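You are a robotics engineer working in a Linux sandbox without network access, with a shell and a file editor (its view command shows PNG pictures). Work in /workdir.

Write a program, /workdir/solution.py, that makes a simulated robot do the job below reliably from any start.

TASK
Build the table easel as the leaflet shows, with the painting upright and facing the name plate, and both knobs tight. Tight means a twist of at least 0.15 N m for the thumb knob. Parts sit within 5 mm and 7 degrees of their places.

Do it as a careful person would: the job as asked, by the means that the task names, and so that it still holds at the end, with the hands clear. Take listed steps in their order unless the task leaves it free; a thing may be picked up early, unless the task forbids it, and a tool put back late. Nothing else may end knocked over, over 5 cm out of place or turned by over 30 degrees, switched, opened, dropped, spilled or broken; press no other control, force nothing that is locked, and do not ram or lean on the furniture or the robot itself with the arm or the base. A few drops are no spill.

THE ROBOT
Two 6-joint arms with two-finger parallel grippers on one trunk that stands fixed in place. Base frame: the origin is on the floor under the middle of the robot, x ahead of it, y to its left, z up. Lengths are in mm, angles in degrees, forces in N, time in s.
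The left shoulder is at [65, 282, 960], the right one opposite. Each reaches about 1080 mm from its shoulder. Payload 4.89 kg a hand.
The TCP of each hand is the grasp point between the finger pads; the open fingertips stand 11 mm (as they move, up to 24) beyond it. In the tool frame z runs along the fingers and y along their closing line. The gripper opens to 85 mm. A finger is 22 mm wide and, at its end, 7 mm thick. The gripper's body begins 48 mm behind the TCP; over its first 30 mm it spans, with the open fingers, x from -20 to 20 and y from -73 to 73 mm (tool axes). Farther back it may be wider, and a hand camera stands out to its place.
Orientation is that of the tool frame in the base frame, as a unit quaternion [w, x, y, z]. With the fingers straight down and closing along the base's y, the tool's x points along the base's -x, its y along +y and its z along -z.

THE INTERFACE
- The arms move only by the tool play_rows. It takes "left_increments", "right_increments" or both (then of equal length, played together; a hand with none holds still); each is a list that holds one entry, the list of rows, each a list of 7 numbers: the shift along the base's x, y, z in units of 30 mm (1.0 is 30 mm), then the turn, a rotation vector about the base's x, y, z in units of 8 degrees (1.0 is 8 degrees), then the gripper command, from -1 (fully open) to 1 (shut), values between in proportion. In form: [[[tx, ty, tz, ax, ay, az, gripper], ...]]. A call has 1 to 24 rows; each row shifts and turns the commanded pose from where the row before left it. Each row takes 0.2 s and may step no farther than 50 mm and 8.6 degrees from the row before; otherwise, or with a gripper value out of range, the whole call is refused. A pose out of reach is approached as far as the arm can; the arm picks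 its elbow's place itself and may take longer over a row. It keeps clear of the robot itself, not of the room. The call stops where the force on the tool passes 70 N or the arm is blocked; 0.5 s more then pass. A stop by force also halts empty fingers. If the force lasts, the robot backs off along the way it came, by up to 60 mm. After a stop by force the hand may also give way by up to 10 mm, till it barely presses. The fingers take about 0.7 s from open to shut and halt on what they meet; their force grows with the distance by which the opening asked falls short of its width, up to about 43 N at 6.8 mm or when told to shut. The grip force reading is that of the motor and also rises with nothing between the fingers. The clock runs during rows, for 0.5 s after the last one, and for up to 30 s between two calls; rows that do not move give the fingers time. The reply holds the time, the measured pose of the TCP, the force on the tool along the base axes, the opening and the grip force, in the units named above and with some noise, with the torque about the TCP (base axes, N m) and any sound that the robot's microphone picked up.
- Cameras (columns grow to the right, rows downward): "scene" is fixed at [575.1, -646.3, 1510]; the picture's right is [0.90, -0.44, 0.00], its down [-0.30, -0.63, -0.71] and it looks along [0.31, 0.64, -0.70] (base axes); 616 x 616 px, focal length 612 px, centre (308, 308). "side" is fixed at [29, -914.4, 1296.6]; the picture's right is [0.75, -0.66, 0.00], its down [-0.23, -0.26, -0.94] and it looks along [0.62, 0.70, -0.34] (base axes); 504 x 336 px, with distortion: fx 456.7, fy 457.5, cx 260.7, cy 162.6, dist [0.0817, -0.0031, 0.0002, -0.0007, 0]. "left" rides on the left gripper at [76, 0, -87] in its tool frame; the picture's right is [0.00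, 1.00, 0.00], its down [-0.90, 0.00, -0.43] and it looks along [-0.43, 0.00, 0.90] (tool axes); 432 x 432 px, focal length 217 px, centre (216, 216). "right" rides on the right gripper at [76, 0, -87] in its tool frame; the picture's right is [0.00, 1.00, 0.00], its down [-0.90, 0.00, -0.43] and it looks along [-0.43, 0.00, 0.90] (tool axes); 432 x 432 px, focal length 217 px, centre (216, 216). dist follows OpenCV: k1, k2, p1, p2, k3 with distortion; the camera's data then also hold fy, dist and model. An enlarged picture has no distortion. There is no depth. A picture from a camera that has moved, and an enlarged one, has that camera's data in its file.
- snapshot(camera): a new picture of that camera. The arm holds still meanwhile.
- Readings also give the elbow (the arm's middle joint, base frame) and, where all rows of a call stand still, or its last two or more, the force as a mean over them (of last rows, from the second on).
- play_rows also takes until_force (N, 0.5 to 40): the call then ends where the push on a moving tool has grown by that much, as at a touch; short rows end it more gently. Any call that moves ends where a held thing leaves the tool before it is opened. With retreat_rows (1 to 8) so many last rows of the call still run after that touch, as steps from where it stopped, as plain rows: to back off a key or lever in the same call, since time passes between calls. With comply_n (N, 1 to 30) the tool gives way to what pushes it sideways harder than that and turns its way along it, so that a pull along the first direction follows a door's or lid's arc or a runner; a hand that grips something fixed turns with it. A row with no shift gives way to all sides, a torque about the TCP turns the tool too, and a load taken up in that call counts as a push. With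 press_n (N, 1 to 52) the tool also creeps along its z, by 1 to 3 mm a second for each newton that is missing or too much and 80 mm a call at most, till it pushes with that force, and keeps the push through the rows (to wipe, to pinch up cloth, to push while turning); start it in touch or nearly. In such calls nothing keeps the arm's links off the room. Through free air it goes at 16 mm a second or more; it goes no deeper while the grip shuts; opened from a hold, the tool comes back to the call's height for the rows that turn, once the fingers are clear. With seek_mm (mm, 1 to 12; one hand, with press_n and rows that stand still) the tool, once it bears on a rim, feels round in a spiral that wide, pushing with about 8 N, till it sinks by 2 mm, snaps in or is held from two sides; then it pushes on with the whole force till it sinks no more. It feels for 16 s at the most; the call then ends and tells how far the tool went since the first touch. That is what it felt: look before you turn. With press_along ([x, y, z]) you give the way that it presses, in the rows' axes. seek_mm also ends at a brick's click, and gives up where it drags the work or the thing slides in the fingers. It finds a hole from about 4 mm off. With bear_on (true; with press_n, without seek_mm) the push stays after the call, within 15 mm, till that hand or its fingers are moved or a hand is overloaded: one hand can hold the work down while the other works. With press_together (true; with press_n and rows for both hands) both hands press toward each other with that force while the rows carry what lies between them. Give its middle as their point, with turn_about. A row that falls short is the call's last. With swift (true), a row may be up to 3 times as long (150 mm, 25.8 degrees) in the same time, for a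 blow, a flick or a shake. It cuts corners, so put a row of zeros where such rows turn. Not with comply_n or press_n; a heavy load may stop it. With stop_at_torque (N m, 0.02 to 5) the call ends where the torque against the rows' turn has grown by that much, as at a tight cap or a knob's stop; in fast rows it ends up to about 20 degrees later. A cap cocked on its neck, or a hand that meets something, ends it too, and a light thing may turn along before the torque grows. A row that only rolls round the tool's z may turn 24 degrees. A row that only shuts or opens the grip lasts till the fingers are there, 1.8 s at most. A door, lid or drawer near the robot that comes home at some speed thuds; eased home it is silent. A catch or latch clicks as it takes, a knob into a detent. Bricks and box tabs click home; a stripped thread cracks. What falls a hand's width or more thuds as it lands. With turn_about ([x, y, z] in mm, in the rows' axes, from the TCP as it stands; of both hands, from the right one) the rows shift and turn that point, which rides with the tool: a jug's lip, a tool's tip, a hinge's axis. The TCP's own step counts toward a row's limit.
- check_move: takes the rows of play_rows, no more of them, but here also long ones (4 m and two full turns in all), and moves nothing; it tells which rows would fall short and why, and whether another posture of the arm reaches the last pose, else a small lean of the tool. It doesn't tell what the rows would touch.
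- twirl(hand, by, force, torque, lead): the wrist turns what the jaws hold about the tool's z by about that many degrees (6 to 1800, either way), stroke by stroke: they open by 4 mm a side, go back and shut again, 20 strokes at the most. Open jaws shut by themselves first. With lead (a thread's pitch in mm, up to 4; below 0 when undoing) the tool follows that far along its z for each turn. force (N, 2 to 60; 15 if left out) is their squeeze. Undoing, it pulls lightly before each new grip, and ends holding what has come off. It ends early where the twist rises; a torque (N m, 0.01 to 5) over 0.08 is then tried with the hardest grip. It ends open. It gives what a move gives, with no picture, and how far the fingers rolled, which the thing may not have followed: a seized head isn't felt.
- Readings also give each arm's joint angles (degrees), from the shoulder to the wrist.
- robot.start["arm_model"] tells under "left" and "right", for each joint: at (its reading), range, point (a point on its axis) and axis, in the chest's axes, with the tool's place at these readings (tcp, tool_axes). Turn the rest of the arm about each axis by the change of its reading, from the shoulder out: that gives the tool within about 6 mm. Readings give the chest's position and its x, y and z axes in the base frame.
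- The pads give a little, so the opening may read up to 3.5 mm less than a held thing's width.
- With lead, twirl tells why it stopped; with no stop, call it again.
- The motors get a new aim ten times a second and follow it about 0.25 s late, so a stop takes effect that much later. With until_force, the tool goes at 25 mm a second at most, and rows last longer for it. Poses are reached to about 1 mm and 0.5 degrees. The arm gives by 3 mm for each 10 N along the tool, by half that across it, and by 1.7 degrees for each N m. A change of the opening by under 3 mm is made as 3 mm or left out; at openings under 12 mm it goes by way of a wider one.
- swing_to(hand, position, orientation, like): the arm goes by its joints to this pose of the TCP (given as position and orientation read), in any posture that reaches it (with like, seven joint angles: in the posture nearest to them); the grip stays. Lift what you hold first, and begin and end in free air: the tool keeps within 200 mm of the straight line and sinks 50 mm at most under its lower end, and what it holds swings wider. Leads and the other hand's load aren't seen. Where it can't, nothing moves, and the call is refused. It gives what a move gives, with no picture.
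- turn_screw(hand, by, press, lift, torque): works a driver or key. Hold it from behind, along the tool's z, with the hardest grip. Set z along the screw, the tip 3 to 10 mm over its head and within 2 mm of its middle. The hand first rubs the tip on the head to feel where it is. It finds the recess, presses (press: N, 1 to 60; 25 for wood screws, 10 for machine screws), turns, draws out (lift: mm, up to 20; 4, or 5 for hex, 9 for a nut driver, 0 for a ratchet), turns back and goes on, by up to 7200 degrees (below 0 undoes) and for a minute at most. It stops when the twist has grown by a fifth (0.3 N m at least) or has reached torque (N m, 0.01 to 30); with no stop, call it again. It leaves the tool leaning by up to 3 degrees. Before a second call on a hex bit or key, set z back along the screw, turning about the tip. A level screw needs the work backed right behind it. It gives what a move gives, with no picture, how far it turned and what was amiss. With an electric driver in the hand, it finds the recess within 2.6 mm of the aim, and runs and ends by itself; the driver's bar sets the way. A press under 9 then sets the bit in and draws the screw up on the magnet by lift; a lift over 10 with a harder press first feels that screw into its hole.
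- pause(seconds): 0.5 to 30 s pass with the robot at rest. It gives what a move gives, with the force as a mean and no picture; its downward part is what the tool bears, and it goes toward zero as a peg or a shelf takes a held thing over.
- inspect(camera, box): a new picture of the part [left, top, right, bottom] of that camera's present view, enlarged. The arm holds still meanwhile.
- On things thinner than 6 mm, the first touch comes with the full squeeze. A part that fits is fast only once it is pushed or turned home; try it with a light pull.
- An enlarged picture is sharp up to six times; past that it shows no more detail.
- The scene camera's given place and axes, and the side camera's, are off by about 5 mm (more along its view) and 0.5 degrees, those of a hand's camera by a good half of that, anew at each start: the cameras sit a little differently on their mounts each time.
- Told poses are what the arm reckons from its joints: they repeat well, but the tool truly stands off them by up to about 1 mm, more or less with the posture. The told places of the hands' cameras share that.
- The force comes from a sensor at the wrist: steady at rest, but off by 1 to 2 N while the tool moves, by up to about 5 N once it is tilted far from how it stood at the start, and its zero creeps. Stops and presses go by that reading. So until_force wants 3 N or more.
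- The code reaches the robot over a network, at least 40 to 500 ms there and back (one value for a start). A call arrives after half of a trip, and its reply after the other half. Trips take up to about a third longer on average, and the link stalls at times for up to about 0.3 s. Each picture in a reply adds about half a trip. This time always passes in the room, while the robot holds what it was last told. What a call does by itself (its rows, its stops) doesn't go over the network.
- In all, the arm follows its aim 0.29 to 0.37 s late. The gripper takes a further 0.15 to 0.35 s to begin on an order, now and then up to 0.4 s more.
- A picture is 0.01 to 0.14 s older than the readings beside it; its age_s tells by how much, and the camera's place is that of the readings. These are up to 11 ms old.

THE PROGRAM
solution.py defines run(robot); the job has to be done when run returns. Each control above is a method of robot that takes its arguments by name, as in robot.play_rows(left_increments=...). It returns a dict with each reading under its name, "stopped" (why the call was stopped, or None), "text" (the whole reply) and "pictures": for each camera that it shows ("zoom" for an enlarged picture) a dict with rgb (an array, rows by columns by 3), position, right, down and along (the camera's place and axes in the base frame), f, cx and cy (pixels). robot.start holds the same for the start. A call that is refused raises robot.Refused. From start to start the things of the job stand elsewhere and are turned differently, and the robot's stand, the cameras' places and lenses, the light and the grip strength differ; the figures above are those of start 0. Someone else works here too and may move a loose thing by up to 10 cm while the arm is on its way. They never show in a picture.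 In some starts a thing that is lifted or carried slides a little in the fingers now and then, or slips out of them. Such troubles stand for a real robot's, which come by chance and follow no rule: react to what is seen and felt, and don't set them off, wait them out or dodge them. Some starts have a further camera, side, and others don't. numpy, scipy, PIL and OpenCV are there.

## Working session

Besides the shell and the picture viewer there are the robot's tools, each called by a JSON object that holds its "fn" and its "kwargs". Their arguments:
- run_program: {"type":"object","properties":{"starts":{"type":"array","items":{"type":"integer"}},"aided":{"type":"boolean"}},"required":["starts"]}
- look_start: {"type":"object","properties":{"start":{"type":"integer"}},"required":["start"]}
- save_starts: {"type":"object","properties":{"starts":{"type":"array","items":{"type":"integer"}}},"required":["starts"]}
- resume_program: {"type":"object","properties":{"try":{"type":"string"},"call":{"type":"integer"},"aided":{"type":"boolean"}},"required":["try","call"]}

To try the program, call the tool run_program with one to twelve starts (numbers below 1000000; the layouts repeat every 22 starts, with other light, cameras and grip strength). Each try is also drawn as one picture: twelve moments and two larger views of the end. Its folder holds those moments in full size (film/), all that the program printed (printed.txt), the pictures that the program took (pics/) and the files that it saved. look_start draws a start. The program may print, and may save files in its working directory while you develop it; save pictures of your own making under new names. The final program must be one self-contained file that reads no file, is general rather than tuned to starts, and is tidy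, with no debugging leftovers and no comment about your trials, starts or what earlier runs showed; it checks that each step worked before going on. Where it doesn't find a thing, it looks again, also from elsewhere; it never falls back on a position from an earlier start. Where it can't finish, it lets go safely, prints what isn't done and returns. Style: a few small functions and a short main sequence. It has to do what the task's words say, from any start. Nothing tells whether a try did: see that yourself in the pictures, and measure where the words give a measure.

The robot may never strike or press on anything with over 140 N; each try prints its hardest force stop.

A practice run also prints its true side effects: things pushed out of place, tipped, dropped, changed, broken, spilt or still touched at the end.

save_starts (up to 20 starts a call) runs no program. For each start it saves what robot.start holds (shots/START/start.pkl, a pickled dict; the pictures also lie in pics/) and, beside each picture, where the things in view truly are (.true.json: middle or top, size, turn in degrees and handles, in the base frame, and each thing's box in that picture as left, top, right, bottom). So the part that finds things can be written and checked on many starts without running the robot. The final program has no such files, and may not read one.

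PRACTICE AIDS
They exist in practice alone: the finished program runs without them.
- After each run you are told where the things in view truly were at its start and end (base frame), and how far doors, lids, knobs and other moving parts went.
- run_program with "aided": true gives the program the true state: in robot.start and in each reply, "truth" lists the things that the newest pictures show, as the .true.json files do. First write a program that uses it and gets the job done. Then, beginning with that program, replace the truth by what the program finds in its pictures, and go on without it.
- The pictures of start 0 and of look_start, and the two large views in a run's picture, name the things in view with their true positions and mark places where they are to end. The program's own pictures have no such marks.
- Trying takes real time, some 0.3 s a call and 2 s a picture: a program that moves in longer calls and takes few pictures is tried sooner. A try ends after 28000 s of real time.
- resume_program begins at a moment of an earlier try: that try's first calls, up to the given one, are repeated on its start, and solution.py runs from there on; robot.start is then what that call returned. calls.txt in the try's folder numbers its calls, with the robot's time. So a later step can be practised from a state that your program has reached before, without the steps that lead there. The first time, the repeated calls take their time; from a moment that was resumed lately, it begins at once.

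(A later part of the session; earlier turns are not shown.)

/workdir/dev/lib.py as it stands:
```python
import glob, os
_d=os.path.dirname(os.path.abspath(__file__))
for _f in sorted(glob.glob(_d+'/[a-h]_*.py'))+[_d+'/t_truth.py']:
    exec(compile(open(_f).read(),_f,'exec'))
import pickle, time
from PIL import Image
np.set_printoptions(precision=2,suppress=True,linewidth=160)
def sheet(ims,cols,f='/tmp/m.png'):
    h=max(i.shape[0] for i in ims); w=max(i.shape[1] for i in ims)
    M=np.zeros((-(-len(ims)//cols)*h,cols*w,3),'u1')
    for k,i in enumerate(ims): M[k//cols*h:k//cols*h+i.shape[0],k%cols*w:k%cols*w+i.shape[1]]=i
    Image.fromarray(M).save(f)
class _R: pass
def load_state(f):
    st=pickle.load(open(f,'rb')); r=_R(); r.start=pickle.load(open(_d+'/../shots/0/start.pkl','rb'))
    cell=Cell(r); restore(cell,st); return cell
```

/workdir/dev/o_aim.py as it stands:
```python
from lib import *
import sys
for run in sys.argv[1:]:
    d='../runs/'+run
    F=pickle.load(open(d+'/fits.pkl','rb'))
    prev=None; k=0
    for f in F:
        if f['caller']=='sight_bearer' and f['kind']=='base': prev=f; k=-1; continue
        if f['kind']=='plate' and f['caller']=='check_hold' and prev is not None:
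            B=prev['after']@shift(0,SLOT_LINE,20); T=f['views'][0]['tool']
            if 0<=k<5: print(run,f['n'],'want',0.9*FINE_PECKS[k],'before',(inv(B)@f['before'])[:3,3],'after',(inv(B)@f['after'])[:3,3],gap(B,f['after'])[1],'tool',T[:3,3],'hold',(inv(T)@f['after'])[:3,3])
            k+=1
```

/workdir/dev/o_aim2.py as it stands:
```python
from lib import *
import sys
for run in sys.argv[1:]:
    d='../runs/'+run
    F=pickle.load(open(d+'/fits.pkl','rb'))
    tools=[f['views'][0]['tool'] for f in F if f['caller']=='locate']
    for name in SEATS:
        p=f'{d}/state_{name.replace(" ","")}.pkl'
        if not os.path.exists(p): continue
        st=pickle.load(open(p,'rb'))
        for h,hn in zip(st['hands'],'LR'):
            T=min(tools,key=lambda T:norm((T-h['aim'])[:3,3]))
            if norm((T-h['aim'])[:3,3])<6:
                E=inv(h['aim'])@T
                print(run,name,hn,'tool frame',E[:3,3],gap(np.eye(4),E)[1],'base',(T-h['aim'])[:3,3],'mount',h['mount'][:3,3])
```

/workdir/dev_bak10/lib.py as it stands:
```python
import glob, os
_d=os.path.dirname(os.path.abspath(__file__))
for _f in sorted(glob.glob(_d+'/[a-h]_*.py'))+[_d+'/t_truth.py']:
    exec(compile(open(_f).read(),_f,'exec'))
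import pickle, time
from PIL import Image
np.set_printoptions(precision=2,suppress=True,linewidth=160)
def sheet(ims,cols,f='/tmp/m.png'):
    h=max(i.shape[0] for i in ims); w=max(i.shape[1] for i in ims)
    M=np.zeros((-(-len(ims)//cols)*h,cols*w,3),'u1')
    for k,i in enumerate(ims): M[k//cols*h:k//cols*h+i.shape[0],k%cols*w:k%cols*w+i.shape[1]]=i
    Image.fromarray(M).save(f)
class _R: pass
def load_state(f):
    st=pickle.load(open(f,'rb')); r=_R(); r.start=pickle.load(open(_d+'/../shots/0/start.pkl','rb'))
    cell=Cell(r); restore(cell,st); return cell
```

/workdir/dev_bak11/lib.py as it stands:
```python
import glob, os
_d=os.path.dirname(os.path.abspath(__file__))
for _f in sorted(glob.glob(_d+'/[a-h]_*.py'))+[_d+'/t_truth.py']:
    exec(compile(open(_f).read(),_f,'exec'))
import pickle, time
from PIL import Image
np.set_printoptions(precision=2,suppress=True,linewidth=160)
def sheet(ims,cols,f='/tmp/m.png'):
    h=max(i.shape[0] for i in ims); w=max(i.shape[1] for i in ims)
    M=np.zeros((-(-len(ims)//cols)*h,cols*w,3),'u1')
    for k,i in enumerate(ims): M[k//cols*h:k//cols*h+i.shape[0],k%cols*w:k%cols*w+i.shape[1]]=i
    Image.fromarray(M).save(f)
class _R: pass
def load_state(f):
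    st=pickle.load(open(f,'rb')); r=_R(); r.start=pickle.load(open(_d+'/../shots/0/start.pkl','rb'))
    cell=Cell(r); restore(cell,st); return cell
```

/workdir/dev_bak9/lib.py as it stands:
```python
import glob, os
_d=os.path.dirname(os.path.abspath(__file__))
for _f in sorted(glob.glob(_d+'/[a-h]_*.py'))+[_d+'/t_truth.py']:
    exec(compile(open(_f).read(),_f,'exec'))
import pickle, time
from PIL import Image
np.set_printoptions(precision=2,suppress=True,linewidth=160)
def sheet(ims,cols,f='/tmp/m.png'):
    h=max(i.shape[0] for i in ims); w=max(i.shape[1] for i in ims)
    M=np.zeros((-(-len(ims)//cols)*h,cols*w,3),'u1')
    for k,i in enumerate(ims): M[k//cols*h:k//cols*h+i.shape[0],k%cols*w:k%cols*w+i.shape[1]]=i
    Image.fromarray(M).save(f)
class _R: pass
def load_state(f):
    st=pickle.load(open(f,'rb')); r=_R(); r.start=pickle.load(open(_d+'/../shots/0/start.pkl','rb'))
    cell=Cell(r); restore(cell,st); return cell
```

```bash
cd /workdir/dev && python o_aim2.py 037_start163 037_start164 037_start171 037_start173 | cut -c1-170; python o_aim.py 037_start163 037_start164 037_start171 037_start173 | cut -c1-230
```

```text
037_start163 post 1 L tool frame [ 1.05 -0.06  0.39] [ 0.05  0.21 -0.13] base [-0.63  0.84 -0.39] mount [ 76.2   0.6 -86.6]
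037_start163 post 2 L tool frame [ 0.95  0.25 -0.14] [-0.07  0.05  0.19] base [-0.31  0.94 -0.11] mount [ 76.2   0.6 -86.6]
037_start163 collar 1 L tool frame [ 1.46  0.35 -0.81] [0.17 0.35 0.17] base [-0.61  1.58 -0.18] mount [ 76.2   0.6 -86.6]
037_start163 collar 2 L tool frame [-0.59 -0.18  1.11] [-0.02  0.4   0.01] base [ 1.04  0.45 -0.58] mount [ 76.2   0.6 -86.6]
037_start163 ledge L tool frame [0.74 0.63 0.37] [-0.03  0.19  0.19] base [ 0.13  0.96 -0.37] mount [ 76.2   0.6 -86.6]
037_start163 painting R tool frame [-0.17  0.18 -0.15] [ 0.08  0.29 -0.03] base [ 0.24 -0.04  0.15] mount [ 75.6  -0.9 -87.3]
037_start163 bar L tool frame [1.73 0.17 0.44] [-0.01  0.27  0.17] base [-0.79  1.55 -0.44] mount [ 76.2   0.6 -86.6]
037_start163 rail R tool frame [0.42 0.48 0.2 ] [0.05 0.12 0.28] base [ 0.17  0.62 -0.2 ] mount [ 75.6  -0.9 -87.3]
037_start163 knob 1 L tool frame [ 1.04 -0.44  0.26] [0.31 0.09 0.21] base [-0.93  0.63 -0.26] mount [ 76.2   0.6 -86.6]
037_start163 knob 2 R tool frame [-0.12  1.03  0.15] [ 0.18  0.08 -0.28] base [ 0.93  0.46 -0.15] mount [ 75.6  -0.9 -87.3]
037_start163 crest L tool frame [0.91 0.6  0.04] [ 0.11 -0.04  0.2 ] base [ 0.03  1.09 -0.04] mount [ 76.2   0.6 -86.6]
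037_start163 plate L tool frame [ 0.27 -1.86  0.18] [-0.29 -0.37 -0.11] base [-0.84  1.67 -0.28] mount [ 76.2   0.6 -86.6]
037_start164 post 1 L tool frame [ 1.19 -0.57  0.18] [-0.14  0.05  0.07] base [-1.22 -0.49 -0.19] mount [ 75.9  -0.5 -86.7]
037_start164 post 2 L tool frame [ 0.54 -0.42  0.08] [-0.1  -0.11  0.13] base [-0.53 -0.39 -0.22] mount [ 75.9  -0.5 -86.7]
037_start164 collar 1 L tool frame [ 0.68 -0.52  0.89] [-0.07 -0.37  0.15] base [-0.08 -0.52 -1.11] mount [ 75.9  -0.5 -86.7]
037_start164 collar 2 L tool frame [-0.65  0.83  0.51] [-0.05 -0.15  0.2 ] base [ 0.77 -0.88 -0.05] mount [ 75.9  -0.5 -86.7]
037_start164 ledge R tool frame [-0.43  0.47  0.14] [-0.05 -0.2   0.42] base [ 0.46  0.44 -0.14] mount [ 77.2  -0.1 -87.4]
037_start164 painting R tool frame [ 0.08  0.76 -0.2 ] [0.16 0.1  0.12] base [-0.02  0.77  0.2 ] mount [ 77.2  -0.1 -87.4]
037_start164 bar L tool frame [0.43 0.15 0.23] [ 0.02 -0.57 -0.27] base [-0.42  0.18 -0.23] mount [ 75.9  -0.5 -86.7]
037_start164 rail R tool frame [-0.52  0.59 -0.65] [ 0.11 -0.44  0.09] base [0.56 0.56 0.65] mount [ 77.2  -0.1 -87.4]
037_start164 knob 1 R tool frame [-0.11  0.14  0.04] [-0.01  0.15 -0.35] base [ 0.12  0.13 -0.04] mount [ 77.2  -0.1 -87.4]
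037_start164 knob 2 R tool frame [-0.13  0.25  0.  ] [ 0.03 -0.32  0.08] base [ 0.15  0.24 -0.  ] mount [ 77.2  -0.1 -87.4]
037_start164 crest L tool frame [ 0.09 -0.04  0.53] [-0.18  0.09 -0.3 ] base [ 0.01 -0.51 -0.19] mount [ 75.9  -0.5 -86.7]
037_start171 post 1 L tool frame [ 0.31 -0.12  0.61] [ 0.38 -0.07  0.15] base [-0.32  0.08 -0.61] mount [ 75.9   0.8 -86.6]
037_start171 post 2 L tool frame [ 0.72 -0.1   0.34] [-0.06  0.06  0.33] base [-0.65  0.34 -0.34] mount [ 75.9   0.8 -86.6]
037_start171 collar 1 L tool frame [ 0.61 -0.49 -0.09] [0.38 0.11 0.31] base [-0.74 -0.07 -0.28] mount [ 75.9   0.8 -86.6]
037_start171 collar 2 R tool frame [-0.62  0.2   1.45] [-0.29 -0.01 -0.13] base [ 1.2  -0.63 -0.83] mount [ 75.87  -0.98 -87.55]
037_start171 ledge R tool frame [ 0.95 -1.17  0.37] [-0.33  0.17 -0.42] base [ 0.38 -1.46 -0.37] mount [ 75.87  -0.98 -87.55]
037_start171 painting R tool frame [1.08 0.6  0.58] [ 0.09 -0.03  0.02] base [-1.12 -0.51 -0.58] mount [ 75.87  -0.98 -87.55]
037_start171 bar L tool frame [0.14 0.04 0.32] [-0.05 -0.12 -0.38] base [-0.11 -0.1  -0.32] mount [ 75.9   0.8 -86.6]
037_start171 rail R tool frame [0.73 0.2  0.65] [-0.02 -0.02 -0.24] base [-0.59 -0.46 -0.65] mount [ 75.87  -0.98 -87.55]
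037_start171 knob 1 R tool frame [1.18 0.69 0.  ] [-0.04 -0.06 -0.13] base [-1.26 -0.54 -0.  ] mount [ 75.87  -0.98 -87.55]
037_start171 knob 2 R tool frame [ 1.22 -0.51 -0.18] [-0.02 -0.2  -0.08] base [-0.31 -1.28  0.18] mount [ 75.87  -0.98 -87.55]
037_start171 crest L tool frame [ 0.79 -0.28 -0.11] [-0.17 -0.3  -0.14] base [-0.23 -0.8   0.11] mount [ 75.9   0.8 -86.6]
037_start171 plate R tool frame [-1.38  0.56  0.81] [ 0.07  0.34 -0.13] base [ 1.61 -0.49 -0.24] mount [ 75.87  -0.98 -87.55]
037_start173 post 1 L tool frame [0.71 0.02 0.51] [-0.38 -0.24  0.32] base [-0.54  0.08 -0.68] mount [ 75.97   0.6  -86.65]
037_start173 post 2 L tool frame [-0.14 -0.15  0.03] [ 0.04  0.18 -0.12] base [ 0.12 -0.16 -0.03] mount [ 75.97   0.6  -86.65]
037_start173 collar 1 L tool frame [ 1.25  0.09 -0.19] [-0.06  0.21 -0.09] base [ 0.21  1.12 -0.56] mount [ 75.97   0.6  -86.65]
037_start173 collar 2 L tool frame [-0.17 -0.27  0.7 ] [-0.12  0.21 -0.16] base [ 0.51 -0.33 -0.47] mount [ 75.97   0.6  -86.65]
037_start173 ledge R tool frame [-0.16 -0.34  0.11] [ 0.24 -0.3  -0.23] base [ 0.13 -0.36 -0.11] mount [ 75.8   -0.85 -87.3 ]
037_start173 painting R tool frame [ 0.2  -0.33  0.04] [-0.01 -0.17 -0.22] base [-0.23 -0.31 -0.04] mount [ 75.8   -0.85 -87.3 ]
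037_start173 bar L tool frame [ 0.02 -0.55  0.05] [ 0.27  0.09 -0.22] base [-0.07 -0.55 -0.05] mount [ 75.97   0.6  -86.65]
037_start173 rail R tool frame [ 0.6  -0.54  0.41] [ 0.08 -0.32 -0.01] base [-0.65 -0.48 -0.41] mount [ 75.8   -0.85 -87.3 ]
037_start173 knob 1 R tool frame [-0.35  0.22 -0.12] [-0.04 -0.12  0.08] base [0.36 0.19 0.12] mount [ 75.8   -0.85 -87.3 ]
037_start173 knob 2 R tool frame [0.07 0.17 0.19] [ 0.03 -0.04 -0.1 ] base [-0.05  0.18 -0.19] mount [ 75.8   -0.85 -87.3 ]
037_start173 crest L tool frame [0.08 0.28 0.19] [ 0.21 -0.11 -0.02] base [-0.06  0.29 -0.19] mount [ 75.97   0.6  -86.65]
037_start173 plate R tool frame [ 1.46  0.97 -0.43] [ 0.29 -0.04 -0.11] base [-1.09 -1.42 -0.15] mount [ 75.8   -0.85 -87.3 ]
037_start163 92 want [0.   0.81] before [-1.8  -0.2   9.83] after [-1.8  -0.2   9.84] [0.19 0.04 0.31] tool [781.35 -18.49 801.88] hold [ 5.92 -0.   31.4 ]
037_start163 93 want [0.   0.32] before [-2.36 -0.65  9.94] after [-2.37 -0.65  9.94] [0.22 0.03 0.28] tool [782.02 -18.74 801.98] hold [ 5.93  0.   31.39]
037_start163 94 want [0.  1.3] before [-1.63  0.05  9.8 ] after [-1.62  0.06  9.8 ] [ 0.08 -0.04  0.25] tool [780.99 -18.42 801.85] hold [ 5.91 -0.01 31.4 ]
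037_start163 95 want [ 0.   -0.18] before [-1.83 -1.57  9.97] after [-1.83 -1.57  9.97] [ 0.37 -0.41  0.15] tool [782.28 -17.88 802.03] hold [ 5.93 -0.01 31.4 ]
037_start163 96 want [ 0.   -0.68] before [-2.01 -1.77  9.9 ] after [-2.04 -1.76  9.9 ] [0.4  0.03 0.13] tool [782.77 -17.96 801.96] hold [ 5.96  0.02 31.41]
037_start163 99 want [0.   0.81] before [-2.46 -0.66 10.13] after [-2.46 -0.66 10.13] [ 0.27 -0.23  0.09] tool [782.04 -18.79 802.08] hold [ 5.93 -0.   31.4 ]
037_start163 100 want [0.   0.32] before [-1.98 -0.95  9.94] after [-1.98 -0.94  9.94] [ 0.15 -0.3   0.06] tool [781.99 -18.17 801.88] hold [ 5.93 -0.01 31.4 ]
037_start163 101 want [0.  1.3] before [-1.94  0.33  9.87] after [-1.95  0.33  9.88] [ 0.1  -0.35  0.04] tool [780.84 -18.81 801.84] hold [ 5.95  0.01 31.4 ]
037_start163 102 want [ 0.   -0.18] before [-2.37 -1.34  9.67] after [-2.34 -1.37  9.66] [ 0.27 -0.44 -0.02] tool [782.48 -18.3  801.62] hold [ 5.98 -0.02 31.4 ]
037_start163 103 want [ 0.   -0.68] before [-2.08 -1.8  10.07] after [-2.08 -1.8  10.07] [ 0.25  0.14 -0.02] tool [783.01 -17.85 801.99] hold [ 5.92 -0.02 31.39]
037_start163 112 want [0.   0.81] before [-2.26 -0.25  9.51] after [-2.27 -0.25  9.51] [ 0.35 -0.29  0.3 ] tool [781.94 -18.84 801.86] hold [ 5.99 -0.04 31.4 ]
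037_start163 113 want [0.   0.32] before [-2.47 -1.36  9.57] after [-2.47 -1.36  9.57] [ 0.38 -0.31  0.29] tool [782.97 -18.42 801.92] hold [ 6.   -0.04 31.4 ]
037_start163 114 want [0.  1.3] before [-2.06 -0.18  9.47] after [-2.05 -0.17  9.47] [ 0.4  -0.3   0.26] tool [781.75 -18.71 801.83] hold [ 6.   -0.04 31.4 ]
037_start163 115 want [ 0.   -0.18] before [-1.97 -1.77  9.55] after [-2.1  -1.91  9.76] [ 0.12 -0.02  0.37] tool [783.04 -17.81 801.84] hold [ 6.09  0.09 31.09]
037_start163 116 want [ 0.   -0.68] before [-2.27 -1.49  9.44] after [-2.19 -1.5   9.46] [ 0.39 -0.54  0.38] tool [782.74 -18.22 801.74] hold [ 6.    0.01 31.3 ]
037_start163 141 want [0.   0.81] before [ 1.43  0.36 10.15] after [ 1.44  0.32 10.19] [-0.19 -0.04  0.07] tool [777.86 -13.   802.21] hold [ 9.67 -0.07 30.88]
037_start163 142 want [0.   0.32] before [ 1.52  0.02 10.03] after [1.48 0.07 9.98] [-0.11 -0.09  0.04] tool [778.08 -12.79 802.06] hold [ 9.62 -0.03 30.95]
037_start163 143 want [0.  1.3] before [1.38 0.59 9.83] after [1.38 0.6  9.82] [0.02 0.05 0.08] tool [777.77 -13.22 801.9 ] hold [ 9.58 -0.03 30.98]
037_start163 144 want [ 0.   -0.18] before [ 1.63 -1.27 10.22] after [ 1.63 -1.26 10.21] [ 0.06 -0.57  0.07] tool [778.88 -12.03 802.31] hold [ 9.66 -0.04 30.95]
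037_start163 145 want [ 0.   -0.68] before [ 2.31 -1.45 10.02] after [ 2.28 -1.42 10.  ] [ 0.1  -0.08  0.08] tool [778.96 -11.39 802.09] hold [ 9.62 -0.01 30.98]
037_start163 148 want [0.   0.81] before [1.74 0.02 9.99] after [1.72 0.04 9.97] [ 0.24 -0.05  0.1 ] tool [777.96 -12.76 802.05] hold [ 9.6  -0.04 30.97]
037_start163 149 want [0.   0.32] before [ 1.6  -0.7  10.09] after [ 1.61 -0.69 10.08] [ 0.24 -0.67  0.13] tool [778.31 -12.47 802.19] hold [ 9.66 -0.04 30.94]
037_start163 150 want [0.  1.3] before [ 1.19  0.07 10.13] after [ 1.18  0.07 10.13] [-0.2   0.04  0.12] tool [778.27 -12.99 802.18] hold [ 9.61 -0.03 30.95]
037_start163 151 want [ 0.   -0.18] before [ 1.48 -1.1  10.16] after [ 1.48 -1.09 10.16] [ 0.49 -0.5   0.18] tool [778.82 -12.49 802.26] hold [ 9.65 -0.04 30.95]
037_start163 152 want [ 0.   -0.68] before [ 1.42 -1.8  10.18] after [ 1.43 -1.79 10.18] [ 0.11 -0.41  0.19] tool [779.5  -11.95 802.26] hold [ 9.67 -0.04 30.94]
037_start163 161 want [0.   0.81] before [ 1.76 -0.51  9.91] after [ 1.77 -0.52  9.92] [-0.1  -0.05 -0.05] tool [778.5  -12.23 801.96] hold [ 9.64 -0.04 30.94]
037_start163 162 want [0.   0.32] before [ 1.66 -0.56  9.92] after [ 1.66 -0.56  9.92] [-0.1  -0.03 -0.07] tool [778.59 -12.31 801.95] hold [ 9.63 -0.04 30.93]
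037_start163 163 want [0.  1.3] before [ 1.42  0.83 10.05] after [ 1.42  0.83 10.05] [-0.15  0.07 -0.06] tool [777.59 -13.22 802.07] hold [ 9.59 -0.04 30.95]
037_start163 164 want [ 0.   -0.18] before [ 1.94 -1.16 10.13] after [ 1.93 -1.15 10.12] [-0.09 -0.41 -0.04] tool [778.75 -11.76 802.18] hold [ 9.62 -0.02 30.95]
037_start163 165 want [ 0.   -0.68] before [ 1.84 -2.05 10.13] after [ 1.85 -2.05 10.13] [-0.01 -0.45 -0.01] tool [779.55 -11.37 802.19] hold [ 9.65 -0.04 30.95]
037_start163 191 want [0.   0.81] before [ 2.29  0.16 10.01] after [2.29 0.19 9.99] [-0.34  0.39  0.1 ] tool [778.55 -11.6  802.3 ] hold [ 8.73 -0.17 31.51]
037_start163 192 want [0.   0.32] before [ 1.57 -0.39 10.08] after [ 1.62 -0.41 10.11] [ 0.19 -0.32 -0.01] tool [778.95 -12.22 802.41] hold [ 8.86 -0.22 31.39]
037_start163 193 want [0.  1.3] before [ 1.73  0.53 10.06] after [ 1.75  0.48 10.1 ] [-0.36  0.1  -0.06] tool [778.31 -12.29 802.37] hold [ 8.78 -0.24 31.41]
037_start163 194 want [ 0.   -0.18] before [ 1.89 -0.85  9.97] after [ 1.86 -0.83  9.96] [ 0.18 -0.19 -0.1 ] tool [779.27 -11.73 802.3 ] hold [ 8.78 -0.21 31.46]
037_start163 195 want [ 0.   -0.68] before [ 2.11 -1.39 10.19] after [ 2.12 -1.39 10.19] [-0.1   0.05 -0.1 ] tool [779.72 -11.05 802.5 ] hold [ 8.78 -0.22 31.45]
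037_start163 198 want [0.   0.81] before [1.69 0.01 9.98] after [ 1.73 -0.02 10.  ] [-0.13  0.15 -0.17] tool [778.83 -12.26 802.15] hold [ 8.74 -0.21 31.47]
037_start163 199 want [0.   0.32] before [ 2.14 -0.55 10.31] after [ 2.14 -0.54 10.3 ] [ 0.13 -0.29 -0.19] tool [778.83 -11.74 802.5 ] hold [ 8.79 -0.21 31.48]
037_start163 200 want [0.  1.3] before [ 1.78  0.71 10.25] after [ 1.76  0.68 10.27] [ 0.01 -0.44 -0.08] tool [777.91 -12.63 802.42] hold [ 8.99 -0.19 31.36]
037_start163 201 want [ 0.   -0.18] before [ 2.08 -0.96 10.17] after [ 2.03 -1.06 10.24] [-0.16  0.45 -0.06] tool [779.61 -11.42 802.33] hold [ 8.83 -0.14 31.39]
037_start163 202 want [ 0.   -0.68] before [ 2.   -1.35 10.06] after [ 2.08 -1.39 10.1 ] [-0.01 -0.06 -0.07] tool [779.71 -11.28 802.26] hold [ 8.79 -0.21 31.46]
037_start164 100 want [0.   0.81] before [ 1.51 -0.02 10.26] after [ 1.92  1.6  10.42] [0.61 1.28 0.36] tool [719.69   1.55 803.01] hold [ 9.62 -0.63 31.46]
037_start164 101 want [0.   0.32] before [ 1.77  0.85 10.37] after [ 2.18  0.94 10.33] [-0.36  0.83  0.29] tool [719.04   2.58 801.86] hold [ 9.23 -1.02 30.49]
037_start164 102 want [0.  1.3] before [ 1.97  2.61 10.  ] after [ 1.94  2.58 10.  ] [-0.4  -0.25 -0.34] tool [718.6    0.87 801.36] hold [ 9.19 -0.98 30.32]
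037_start164 103 want [ 0.   -0.18] before [ 1.45  0.96 10.51] after [ 1.71  1.09 10.48] [-0.5   0.65 -0.03] tool [719.35   2.52 801.28] hold [ 8.81 -1.22 29.88]
037_start164 104 want [ 0.   -0.68] before [ 2.19  0.17 11.25] after [ 1.98  0.14 11.28] [-0.43 -0.41 -0.35] tool [718.69   3.57 800.57] hold [ 8.   -0.93 28.57]
037_start164 107 want [0.   0.81] before [ 1.86  1.78 10.65] after [ 1.85  1.77 10.66] [ 0.14 -0.1  -0.31] tool [719.26   1.46 799.63] hold [ 8.06 -0.87 28.53]
037_start164 108 want [0.   0.32] before [ 1.05  1.6  11.29] after [ 1.03  1.57 11.29] [-0.74 -0.04 -0.35] tool [720.17   2.06 799.13] hold [ 7.25 -0.81 27.67]
037_start164 109 want [0.  1.3] before [ 1.52  1.91 10.76] after [ 1.4   1.91 10.74] [-0.22 -0.35 -0.4 ] tool [719.59   1.59 798.02] hold [ 6.86 -0.67 27.17]
037_start164 110 want [ 0.   -0.18] before [ 1.65  0.69 10.26] after [ 1.69  0.7  10.25] [-0.9   0.05 -0.05] tool [719.6    3.09 797.47] hold [ 6.65 -0.72 27.2 ]
037_start164 111 want [ 0.   -0.68] before [ 1.28  0.3  11.17] after [ 1.24  0.28 11.18] [ 0.34 -0.38 -0.09] tool [719.94   3.1  797.31] hold [ 6.28 -0.64 26.14]
037_start164 120 want [0.   0.81] before [ 0.98  1.23 10.5 ] after [ 1.01  1.23 10.5 ] [ 0.07 -0.02 -0.19] tool [720.31   2.23 793.67] hold [ 4.56 -0.36 23.63]
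037_start164 121 want [0.   0.32] before [ 0.91  1.22 10.52] after [ 0.91  1.22 10.52] [ 0.06 -0.   -0.18] tool [720.41   2.23 793.66] hold [ 4.55 -0.36 23.61]
037_start164 122 want [0.  1.3] before [ 1.28  1.54 10.52] after [ 1.25  1.52 10.53] [ 0.15 -0.14 -0.2 ] tool [720.02   1.92 793.47] hold [ 4.51 -0.33 23.41]
037_start164 123 want [ 0.   -0.18] before [ 1.86  0.87 10.26] after [ 1.92  0.88 10.26] [-0.61  0.6  -0.15] tool [719.64   2.97 792.92] hold [ 4.18 -0.38 23.26]
037_start164 124 want [ 0.   -0.68] before [ 1.14  0.64 10.46] after [ 1.28  0.63 10.51] [-0.19  0.5  -0.03] tool [720.22   3.04 792.63] hold [ 3.97 -0.51 22.72]
037_start164 160 want [0.   0.81] before [ 0.73  2.61 10.67] after [ 0.92  2.65 10.67] [-1.51  0.52  0.26] tool [720.89  13.06 800.02] hold [ 1.13 -0.38 33.56]
037_start164 161 want [0.   0.32] before [ 1.6  -0.88 10.17] after [ 1.67 -0.76 10.13] [ 4.6  -0.11  0.37] tool [720.05  14.15 799.1 ] hold [ 2.25 -0.44 32.08]
037_start164 162 want [0.  1.3] before [ 1.68  5.04 10.61] after [ 1.83  5.04 10.66] [-7.7   0.7   0.23] tool [719.8   13.49 797.36] hold [-0.7 -0.6 32.8]
037_start164 163 want [ 0.   -0.18] before [ 0.98  1.54 10.07] after [ 1.05  1.53 10.09] [-0.88  0.27  0.21] tool [720.63  13.4  798.75] hold [-1.12 -0.66 32.58]
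037_start164 164 want [ 0.   -0.68] before [ 0.93 -2.2  10.98] after [ 1.05 -2.26 11.  ] [ 8.55 -0.47  0.34] tool [720.6   13.96 798.9 ] hold [ 1.12 -0.74 30.47]
037_start164 177 want [0.   0.81] before [ 0.99  0.47 10.52] after [ 0.88  0.48 10.5 ] [-0.1   0.31 -0.06] tool [721.64  17.12 797.25] hold [ 1.21 -0.03 31.77]
037_start164 178 want [0.   0.32] before [ 1.17 -0.36  8.01] after [1.01 0.08 7.81] [-1.08  0.29 -0.4 ] tool [721.34  18.08 793.86] hold [ 2.39 -0.18 31.4 ]
037_start164 179 want [0.  1.3] before [ 0.22 -0.67  6.81] after [ 0.3  -0.96  6.79] [ 0.45  0.23 -0.43] tool [721.95  17.74 793.25] hold [ 1.91 -0.1  31.08]
037_start164 180 want [ 0.   -0.18] before [ 0.4  -1.24  7.1 ] after [ 0.46 -1.41  7.02] [-1.4   0.25 -0.47] tool [721.73  18.78 793.3 ] hold [ 2.57 -0.03 31.18]
037_start164 181 want [ 0.   -0.68] before [-0.18  0.95  7.47] after [0.16 0.92 6.81] [-7.27  0.62 -0.55] tool [722.14  18.94 793.88] hold [ 5.58  0.32 32.84]
037_start164 184 want [0.   0.81] before [ 0.51 -0.58  9.58] after [ 0.51 -0.37  9.58] [-2.88 -0.49  0.6 ] tool [721.18  16.86 797.49] hold [ 4.06  0.13 31.9 ]
037_start164 185 want [0.   0.32] before [ 0.66 -4.29 10.37] after [ 0.68 -4.23 10.34] [ 2.78 -0.49  0.41] tool [721.52  17.23 798.31] hold [ 2.07  0.13 30.62]
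037_start164 186 want [0.  1.3] before [ 0.22 -0.56  9.56] after [ 0.18 -0.58  9.56] [-0.44 -0.15 -0.11] tool [721.99  14.68 796.7 ] hold [ 1.88  0.09 30.34]
037_start164 187 want [ 0.   -0.18] before [ 0.47 -4.89 10.1 ] after [ 0.53 -4.9  10.05] [ 5.58 -0.57 -0.06] tool [721.75  15.56 797.16] hold [-1.06  0.14 29.01]
037_start164 188 want [ 0.   -0.68] before [ 0.75 -0.55  8.82] after [ 0.87 -0.77  8.48] [-4.21  0.23 -0.16] tool [721.56  15.4  794.41] hold [ 0.38  0.26 29.53]
037_start164 197 want [0.   0.81] before [ 0.69 -2.14  8.01] after [ 0.7  -2.4   7.98] [-0.1  -0.2   0.43] tool [720.69   7.47 799.02] hold [-12.02   0.02  29.56]
037_start164 198 want [0.   0.32] before [ 0.23  0.11 -2.07] after [ 0.41  0.17 -1.94] [ 3.27  0.13 -0.12] tool [721.4    5.95 789.33] hold [-11.01   0.2   30.46]
037_start164 206 want [0.  1.3] before [  54.34 -128.03   12.55] after [  54.35 -128.19   12.56] [ 66.27 -71.19 -65.62] tool [658.19 130.01 789.08] hold [-22.91   0.15  11.04]
037_start164 212 want [0.   0.81] before [1.12 0.99 9.61] after [1.37 1.   9.95] [-1.42  0.29 -0.32] tool [722.96   4.38 800.01] hold [ 1.81  0.06 34.96]
037_start164 213 want [0.   0.32] before [ 1.39  0.66 10.17] after [ 1.4   0.59 10.18] [-1.35  0.38 -0.21] tool [722.95   4.6  800.37] hold [ 2.52  0.07 34.93]
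037_start164 214 want [0.  1.3] before [ 1.57 -1.05 10.21] after [ 1.54 -1.11 10.19] [ 3.72 -0.24 -0.59] tool [722.66   3.07 800.45] hold [ 0.39  0.05 33.64]
037_start164 215 want [ 0.   -0.18] before [ 1.89  2.18 10.61] after [ 1.95  2.24 10.62] [-4.39  0.73 -0.62] tool [722.42   3.81 798.82] hold [ 2.75  0.1  33.61]
037_start164 216 want [ 0.   -0.68] before [ 1.32 -2.32 10.19] after [ 1.26 -2.34 10.19] [ 1.9   0.01 -0.45] tool [722.98   4.44 799.5 ] hold [ 1.4   0.04 32.81]
037_start164 219 want [0.   0.81] before [1.4  0.63 9.54] after [ 1.43 -0.32  9.86] [ 0.08 -0.17 -0.45] tool [723.03   1.64 796.29] hold [-3.16  0.05 29.42]
037_start164 220 want [0.   0.32] before [ 1.19 -0.97  8.96] after [ 1.21 -0.98  8.96] [ 0.35  0.   -0.37] tool [723.2    0.63 794.74] hold [-4.3   0.07 27.99]
037_start164 221 want [0.  1.3] before [ 1.04 -0.4   7.15] after [ 0.87 -0.46  7.31] [ 1.02 -0.22 -0.46] tool [723.02  -1.96 792.28] hold [-5.86 -0.1  26.16]
037_start164 222 want [ 0.   -0.18] before [ 1.04 -1.03  5.49] after [ 1.06 -1.05  5.44] [ 0.55  0.07 -0.53] tool [722.98  -1.71 789.32] hold [-6.1  -0.08 24.91]
037_start164 223 want [ 0.   -0.68] before [0.64 0.09 4.9 ] after [0.76 0.11 4.76] [-0.04  0.28 -0.48] tool [723.36  -2.67 789.08] hold [-6.36  0.05 25.38]
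037_start171 89 want [0.   0.81] before [-0.58  2.49  9.5 ] after [-0.58  2.78  9.52] [0.05 0.47 0.55] tool [671.86  61.87 806.57] hold [11.86 -0.07 35.54]
037_start171 90 want [0.   0.32] before [-0.38  1.41  9.4 ] after [-0.4   1.41  9.4 ] [-0.04  0.56  0.54] tool [670.72  62.6  806.44] hold [11.86 -0.05 35.53]
037_start171 91 want [0.  1.3] before [-0.87  2.63  9.39] after [-0.87  3.    9.4 ] [0.01 0.5  0.57] tool [672.22  62.02 806.47] hold [11.85 -0.06 35.56]
037_start171 92 want [ 0.   -0.18] before [-0.49  1.28  9.27] after [-0.49  1.28  9.27] [-0.05  0.53  0.45] tool [670.64  62.75 806.32] hold [11.84 -0.06 35.55]
037_start171 93 want [ 0.   -0.68] before [-0.08  0.78 -0.33] after [-0.09  0.78 -0.33] [0.02 0.45 0.39] tool [669.91  62.71 796.76] hold [11.81 -0.04 35.6 ]
037_start173 89 want [0.   0.81] before [-0.81 -0.84 10.26] after [-0.93 -0.9  10.31] [ 0.24 -0.22  0.07] tool [ 715.08 -102.65  801.45] hold [ 8.78 -0.17 30.51]
037_start173 90 want [0.   0.32] before [-1.1  -1.09  9.93] after [-1.06 -1.1   9.93] [-0.38  0.09  0.1 ] tool [ 715.06 -102.61  801.15] hold [ 8.74 -0.21 30.58]
037_start173 91 want [0.  1.3] before [-0.13 -0.25 10.09] after [-0.19 -0.33 10.15] [-0.01 -0.29  0.13] tool [ 715.83 -102.02  801.29] hold [ 8.79 -0.15 30.5 ]
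037_start173 92 want [ 0.   -0.18] before [-1.15 -1.33  9.87] after [-1.09 -1.33  9.87] [-0.04  0.    0.14] tool [ 714.96 -103.06  801.06] hold [ 8.73 -0.22 30.57]
037_start173 93 want [ 0.   -0.68] before [-0.94 -1.82 10.17] after [-1.03 -1.9  10.24] [-0.32 -0.25  0.19] tool [ 714.9  -103.32  801.38] hold [ 8.8  -0.13 30.47]
037_start173 96 want [0.   0.81] before [-0.61 -0.92  9.97] after [-0.67 -0.98 10.02] [-0.22 -0.27  0.06] tool [ 715.69 -102.39  801.33] hold [ 8.78 -0.17 30.49]
037_start173 97 want [0.   0.32] before [-0.78 -1.12  9.95] after [-0.74 -1.13  9.96] [-0.29 -0.32  0.02] tool [ 715.54 -102.59  801.34] hold [ 8.76 -0.2  30.57]
037_start173 98 want [0.  1.3] before [-0.54  0.04  9.89] after [-0.6  -0.05  9.95] [-0.09 -0.3   0.05] tool [ 715.84 -101.48  801.26] hold [ 8.78 -0.14 30.48]
037_start173 99 want [ 0.   -0.18] before [-0.77 -1.63  9.94] after [-0.72 -1.63  9.94] [-0.28 -0.31  0.03] tool [ 715.52 -103.1   801.32] hold [ 8.75 -0.19 30.58]
037_start173 100 want [ 0.   -0.68] before [-0.36 -2.54  9.73] after [-0.42 -2.61  9.81] [-0.17 -0.28  0.08] tool [ 715.81 -104.01  801.11] hold [ 8.8  -0.13 30.47]
```

```bash
cd /workdir/dev && cat a_geometry.py; ls ../runs/037_start163 | head -20; ls ../runs/037_start163/pics | head; sed -n 1,30p ../runs/037_start163/calls.txt | cut -c1-200
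```

```text
"""Builds the table easel: posts, collars, ledge, painting, clamp bar, rail, knobs, crest, plate.

Poses are 4 x 4 matrices in the base frame (mm, degrees). A part's frame lies in the middle of
its underside, with x along its length and -y toward its front.
"""
from contextlib import suppress
from copy import copy
from functools import cache, cached_property
from heapq import heappop, heappush
from itertools import islice, product, takewhile

import cv2
import numpy as np
from numpy.linalg import inv, norm
from numpy.lib.stride_tricks import sliding_window_view
from scipy.ndimage import gaussian_filter1d, maximum_filter, maximum_filter1d
from scipy.spatial.transform import Rotation

TABLE = 740.0
X, Y, Z = np.eye(3)


class Trouble(Exception):
    """A step did not work out; lost is a part that is not where it was thought to be."""

    def __init__(self, text, lost=None):
        super().__init__(text)
        self.lost = lost


# ---------------------------------------------------------------- poses

def shift(x=0.0, y=0.0, z=0.0):
    T = np.eye(4)
    T[:3, 3] = x, y, z
    return T


def turn(vector, about=(0, 0, 0)):
    """Rotation by a rotation vector (degrees) about a point."""
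    T = np.eye(4)
    T[:3, :3] = Rotation.from_rotvec(vector, degrees=True).as_matrix()
    T[:3, 3] = about - T[:3, :3] @ about
    return T


def carry(T, points):
    return np.asarray(points, float) @ T[:3, :3].T + T[:3, 3]


def gap(A, B):
    """Shift and rotation vector that lead from pose A to pose B."""
    return B[:3, 3] - A[:3, 3], Rotation.from_matrix(B[:3, :3] @ A[:3, :3].T).as_rotvec(degrees=True)


def line(A, B, step=40.0, angle=7.0):
    """Evenly spaced poses from A (left out) to B."""
    d, r = gap(A, B)
    n = int(max(norm(d) / step, norm(r) / angle)) + 1
    return [shift(*d * k / n) @ turn(r * k / n, A[:3, 3]) @ A for k in range(1, n + 1)]


def heading(T):
    return np.degrees(np.arctan2(T[1, 0], T[0, 0]))


def upright(T):
    return T[2, 2] > 0.9995


def over(T, height):
    """A tool pose drawn back, upward if it can be, square to the line along which the fingers close."""
    up = Z - T[2, 1] * T[:3, 1] - T[2, 1] ** 4 * T[:3, 2]
    return shift(*height * up / norm(up)) @ T


def tool(point, yaw=0.0, lean=0.0):
    """Fingers down at a point; they lean toward the heading yaw, away from the camera."""
    return shift(*point) @ turn(yaw * Z) @ turn((180 - lean) * Y)


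def twist(slide=(0, 0, 0), axis=(0, 0, 0), about=(0, 0, 0)):
    """A small motion: a slide (mm) and a turn (degrees) about a point."""
    w = np.radians(axis)
    return np.r_[slide - np.cross(w, about), w]


def flow(motion):
    """The rigid motion that a twist leads to."""
    v, w = motion[:3], motion[3:]
    return shift(*v + np.cross(w, v) / 2 + np.cross(w, np.cross(w, v)) / 6) @ turn(np.degrees(w))


# ---------------------------------------------------------------- the parts' shapes

def oblong(lx, ly, z, x=0.0, y=0.0):
    return np.array([(x + a * lx / 2, y + b * ly / 2, z) for a, b in ((1, 1), (-1, 1), (-1, -1), (1, -1))])


def circle(r, z, n=12):
    a = (np.arange(n) + 0.5) * 2 * np.pi / n
    return np.c_[r * np.cos(a), r * np.sin(a), np.full(n, z)]


def edge(a, b, face, other, outline=False):
    """Samples along an edge: point, step to the next, normals of both faces, seen only as an outline."""
    n = max(2, round(norm(b - a) / 0.7))
    rest = np.r_[(b - a) / (n + 1), face / norm(face), other / norm(other), outline]
    return [np.r_[a + (b - a) * (k + 1) / (n + 1), rest] for k in range(n)]


def loft(*rings, round_=False):
    """Edges of the convex body that spans these polygons."""
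    rings = np.array(rings)
    along = np.roll(rings, -1, 1) - rings
    sides = np.cross(along[:-1], np.diff(rings, axis=0))
    cap = np.cross(along[0, 0], along[0, 1])
    faces = [np.tile(-cap, (rings.shape[1], 1)), *sides, np.tile(cap, (rings.shape[1], 1))]
    out = []
    for i, k in product(range(len(rings)), range(rings.shape[1])):
        out += edge(rings[i, k], rings[i, k] + along[i, k], faces[i][k], faces[i + 1][k])
        if i:
            out += edge(rings[i - 1, k], rings[i, k], faces[i][k], faces[i][k - 1], round_)
    return out


def block(lx, ly, top, bottom=0.0):
    return loft(oblong(lx, ly, bottom), oblong(lx, ly, top))


def rim(ring, normal=Z):
    return [s for a, b in zip(ring, np.roll(ring, -1, 0)) for s in edge(a, b, normal, normal)]


def bores(ring, depth, places):
    """Rims of holes that go right through, at these places along x."""
    return [s for x in places for s in rim(ring + (x, 0, depth)) + rim(ring + (x, 0, 0), -Z)]


SPAN = 88.0                              # posts to either side of the easel's middle
POST_LINE, SLOT_LINE = 7.0, -37.0        # sockets and name plate slot in the base
SHOULDER = 166.0                         # a post's wood; the stud stands on it
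HOLE, MORTISE = oblong(15.4, 15.4, 0), oblong(21.4, 7.4, 0)
DISC, LABEL = (circle(r, 0, n=36)[:, [1, 2, 0]] + 36 * Z for r in (25.2, 22.9))
SUN = loft(DISC - 5 * Y, DISC + 5 * Y, round_=True) + rim(LABEL - 6.2 * Y, -Y) + rim(LABEL + 6.2 * Y, Y)
STAMP = [oblong(64 - d, 18.6 - d, 0)[:, [0, 2, 1]] + 22 * Z for d in (0, 2.4)]
# Edges of one half of the open gripper that its own camera sees (tool frame).
JAW = np.array([
    [(11, -49.72, -25.5), (11, -49.47, 4.88)], [(11, -44.35, -25.72), (11, -44.37, 4.74)],
    [(11, -48.59, -26.97), (11, -44.59, -26.75)], [(8.56, -50.05, 10.81), (8.56, -44.48, 10.44)],
    [(-11, -42.97, -25.28), (-11, -42.98, 2.79)], [(4.98, -42.98, 10.74), (-5.01, -42.98, 10.74)],
    [(18.16, -31, -48.18), (18.16, -20.95, -59.94)], [(18.39, -39.55, -56.09), (18.39, -32.43, -64.44)],
    [(11.37, -14.59, -49.74), (11.37, -8.04, -49.75)], [(11.43, -6.96, -49.99), (11.43, -1.05, -51.58)],
    [(7.51, -66.49, -34.04), (7.51, -60.69, -31.85)], [(-10.05, -59.61, -54.09), (-10.05, -61.07, -42.72)]])
EDGES = {
    'base': block(230, 110, 30) + rim(oblong(72, 7.4, 30, 0, SLOT_LINE))
    + rim(oblong(15, 15, 30, SPAN, POST_LINE)) + rim(oblong(15, 15, 30, -SPAN, POST_LINE)),
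    'post': loft(oblong(10, 10, 0), oblong(14, 14, 2), oblong(14, 14, SHOULDER - 2.7), oblong(10.4, 10.4, SHOULDER))
    + loft(circle(3, SHOULDER), circle(3, 184.6), circle(2, 186), round_=True),
    'collar': block(27.5, 27.5, 19.75, 0.25) + bores(HOLE, 20, [0]),
    'ledge': block(220, 42, 18) + bores(HOLE, 18, [-SPAN, SPAN]) + rim(oblong(133, 10.6, 18)),
    'painting': block(130, 6, 90),
    'bar': block(220, 28, 16) + bores(HOLE, 16, [-SPAN, SPAN]) + rim(oblong(133, 16.6, 0), -Z),
    'rail': block(220, 26, 12) + bores(circle(4, 0, n=16), 12, [-SPAN, SPAN]) + bores(MORTISE, 12, [0]),
    'knob': loft(circle(13.5, 5.5), circle(13.5, 16), circle(9, 20), round_=True)
    + loft(circle(7.4, 0, 24), circle(8, 0.6, 24), circle(7.8, 5.9, 24), round_=True) + rim(circle(3.2, 0), -Z),
    'crest': loft(oblong(18, 4, 0), oblong(20.3, 6.3, 1.5), oblong(20.3, 6.3, 9)) + block(29.4, 12.6, 15.7, 9)
    + [s for s in SUN if s[2] > 15.7],
    'plate': block(70, 6, 34) + [s for ring, face in product(STAMP, (Y, -Y)) for s in rim(ring + 3.1 * face, face)],
    'post block': block(170, 60, 26),
    'panel block': block(170, 110, 18) + rim(oblong(133, 7.6, 18, 0, 35)),
    'leaflet': block(196, 426, 268),
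    'fingers': [s for a, b in np.r_[JAW, JAW * (1, -1, 1)] for s in edge(a, b, X, X)],
}
EDGES = {kind: np.array(samples) for kind, samples in EDGES.items()}
OUTLINE = {kind: samples[::13, :3] for kind, samples in EDGES.items()}
SIZE = {kind: np.ptp(samples[:, :3], axis=0) for kind, samples in EDGES.items()}
# Solid boxes of each kind of part: length, width, bottom, top.
SOLIDS = {kind: [(lx, ly, 0, lz)] for kind, (lx, ly, lz) in SIZE.items()}
SOLIDS['fingers'] = []
SOLIDS['leaflet'] = [(196, 426, 0, 90), (132, 426, 90, 180), (68, 426, 180, 268)]
SOLIDS['post'] = [(10, 10, 0, SHOULDER), (14, 14, 2, SHOULDER - 3), (4.2, 4.2, SHOULDER, 184.6)]
SOLIDS['knob'] = [(11, 11, 0, 20), (19, 19, 5.5, 16), (26, 7, 5.5, 16), (7, 26, 5.5, 16)]
SOLIDS['crest'] = [(18, 4, 0, 9), (29, 12, 9, 15), (30, 11, 15, 56), (48, 11, 29, 43), (12, 11, 56, 60)]


class Part:
    def __init__(self, kind, T):
        self.kind, self.T = kind, T

    def at(self, x=0.0, y=0.0, z=0.0):
        return carry(self.T, (x, y, z))

    def middle(self):
        return self.at(z=SIZE[self.kind][2] / 2)

    def points(self):
        return carry(self.T, OUTLINE[self.kind])

    def lies_flat(self):
        """Whether it lies on the table on its broadest side."""
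        return self.points()[:, 2].max() < TABLE + SIZE[self.kind].min() + 3

    def underside(self):
        """The height of the highest corner of its underside."""
        return carry(self.T, oblong(*SIZE[self.kind][:2], 0))[:, 2].max()


class Solids:
    """The boxes of some parts, for questions of distance and of sight."""
    front = 0.0                          # x of the table's front edge, once it is seen

    def __init__(self, parts):
        boxes = [(inv(p.T @ shift(z=(lo + hi) / 2)), (lx / 2, ly / 2, (hi - lo) / 2))
                 for p in parts for lx, ly, lo, hi in SOLIDS[p.kind]]
        self.frames = np.array([b[0] for b in boxes]).reshape(-1, 4, 4)
        self.half = np.array([b[1] for b in boxes]).reshape(-1, 1, 3)

    def local(self, points):
        return points @ self.frames[:, :3, :3].transpose(0, 2, 1) + self.frames[:, None, :3, 3]

    def distance(self, points):
        out = np.abs(self.local(points)) - self.half
        return (norm(np.maximum(out, 0), axis=2) + np.minimum(out.max(2), 0)).min(0, initial=1e3)

    def clearance(self, balls, table=TABLE):
        """The least distance of these balls from the solids and the table."""
        off_table = np.maximum(balls[:, 2] - table, self.front - 4 - balls[:, 0])
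        return (np.minimum(self.distance(balls[:, :3]), off_table) - balls[:, 3]).min()

    def hide(self, eye, points):
        start, half = self.local(eye[None]), self.half - 0.3
        ray = self.local(points) - start + 1e-9
        a, b = (-half - start) / ray, (half - start) / ray
        enter, leave = np.minimum(a, b).max(2), np.maximum(a, b).min(2)
        return ((enter < leave) & (enter < 1) & (leave > 0)).any(0)


# ---------------------------------------------------------------- the arm's shape

UPPER, FORE, ASIDE, WRIST, HAND = 425.0, 392.2, 133.3, 100.0, 242.0


def joints(side, T, anyhow=False):
    """Swing, upper arm, elbow, wrist pitch, wrist yaw and roll (radians).

    For a pose out of reach it gives None, or with 'anyhow' the nearest posture.
    """
    z = T[:3, 2]
    w = T[:3, 3] - HAND * z - (60, side * 420, 960)
    swing = np.arctan2(w[1], w[0]) + side * np.arcsin(ASIDE / max(np.hypot(w[0], w[1]), 280))
    ahead, left = np.array([[np.cos(swing), np.sin(swing), 0], [-np.sin(swing), np.cos(swing), 0]])
    link = np.array([-z[2] * left[1], z[2] * left[0], z[0] * left[1] - z[1] * left[0]])
    link /= norm(link) + 1e-9
    r, h = (w - WRIST * link) @ ahead, w[2] - WRIST * link[2]
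    bend = min(max((r * r + h * h - UPPER ** 2 - FORE ** 2) / (2 * UPPER * FORE), -0.8), 0.985)
    elbow, pitch = np.arccos(bend), np.arctan2(link[2], link @ ahead)
    upper = np.arctan2(r, h) - np.arctan2(FORE * np.sin(elbow), UPPER + FORE * bend)
    roll = np.arctan2(T[:3, 1] @ link, -T[:3, 0] @ link)
    if anyhow or (np.hypot(w[0], w[1]) > 280 and -0.8 < bend < 0.985 and -1.0 < pitch < 1.65
                  and upper + elbow + pitch < 4.66 and abs(z @ left) < 0.88 and abs(roll) < 2.95):
        return np.array([swing, upper, elbow, pitch, np.arcsin(z @ left), roll])
    return None


def links(side, q):
    """Tool pose and the balls (x, y, z, radius) of forearm and wrist at these joint angles."""
    swing, upper, elbow, pitch, yaw, roll = q
    ahead, left = np.array([[np.cos(swing), np.sin(swing), 0], [-np.sin(swing), np.cos(swing), 0]])
    knee = (60, side * 420, 960) + UPPER * (np.sin(upper) * ahead + np.cos(upper) * Z)
    end = knee + FORE * (np.sin(upper + elbow) * ahead + np.cos(upper + elbow) * Z)
    link = np.cos(pitch) * ahead + np.sin(pitch) * Z
    z = np.cos(yaw) * (np.sin(pitch) * ahead - np.cos(pitch) * Z) + np.sin(yaw) * left
    across = np.cos(yaw) * left - np.sin(yaw) * (np.sin(pitch) * ahead - np.cos(pitch) * Z)
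    first = end - side * ASIDE * left
    T = shift(*first + WRIST * link + HAND * z)
    T[:3, :3] = np.c_[np.sin(roll) * across - np.cos(roll) * link, np.cos(roll) * across + np.sin(roll) * link, z]
    balls = np.r_[np.linspace(knee, end, 9), np.linspace(end + side * 30 * left, first, 5),
                  np.linspace(first - 30 * link, first + WRIST * link, 4), [first + WRIST * link - 30 * z]]
    return T, np.c_[balls, np.full(len(balls), 52.0)]


def fingertip(opening):
    """How far the fingertips stand beyond the TCP."""
    return np.sqrt(57.0 ** 2 - (opening / 2 - 5) ** 2) - 32.0


@cache
def gripper(opening):
    """Balls (x, y, z, radius) of the gripper in the tool frame."""
    tip, y = fingertip(opening), opening / 2
    finger = [(x, y + 3.5, tip - 3.5 - 7 * k, 3.6) for x in (-7.5, 0, 7.5) for k in range(5)]
    finger += [(x, y + dy, tip - dz, r) for x in (-6, 6)
               for dy, dz, r in ((8, 27, 7), (12, 40, 9), (22, 50, 11))]
    finger += [(x, dy, z, 13) for x in (-7, 7) for dy, z in
               ((10, -61), (28, -61), (44 + y * 0.38, tip - 66), (48 + y * 0.28, -75), (46 + y * 0.3, -92))]
    finger += [(x, y + 10 + k * (6 - y), tip - 42 - k * (14 + tip), 9) for x in (-10, 10) for k in (0, 0.3, 0.6)]
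    body = [(0, 0, -85, 27), (0, 0, -112, 39)] + [(0, 0, z, 43) for z in (-140, -170, -200)]
    body += [(x, dy, z, 13) for dy in (-7, 7) for x, z in ((-45, -102), (-45, -120), (50, -125))]
    body += [(x, dy, z, 12) for dy in (-9, 9) for x, z in ((80, -97), (73, -107), (87, -109), (80, -118))]
    return np.r_[finger, np.array(finger) * (1, -1, 1, 1), body]


def placed(T, balls):
    return np.c_[carry(T, balls[:, :3]), balls[:, 3]]
calls.txt
f002_ledge.jpg
f003_ledge.jpg
f004_ledge.jpg
f005_base.jpg
f006_base.jpg
f007_lost.jpg
f008_base.jpg
f009_base.jpg
f010_lost.jpg
f011_base.jpg
f012_base.jpg
f013_base.jpg
f014_post.jpg
f015_post.jpg
f016_base.jpg
f017_post.jpg
f018_post.jpg
f019_post.jpg
f020_post.jpg
000_left.json
000_left.png
000_right.json
000_right.png
000_scene.json
000_scene.png
000_side.json
000_side.png
004_zoom.json
004_zoom.png
1 2.8 s play_rows
2 5.6 s play_rows
3 5.8 s inspect
4 8.3 s play_rows
5 8.4 s inspect
6 10.9 s play_rows
7 11.1 s inspect
8 14.4 s play_rows
9 17.3 s play_rows
10 17.4 s inspect
11 20.0 s play_rows
12 20.1 s inspect
13 22.6 s play_rows
14 22.8 s inspect
15 56.5 s play_rows
16 56.6 s inspect
17 58.5 s play_rows
18 58.6 s inspect
19 60.0 s play_rows
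20 61.9 s play_rows
21 64.0 s play_rows
22 65.7 s play_rows
23 68.0 s play_rows
24 68.2 s inspect
25 69.8 s play_rows
26 72.2 s play_rows
27 73.4 s play_rows
28 74.7 s play_rows
29 79.9 s play_rows
30 84.7 s play_rows
```

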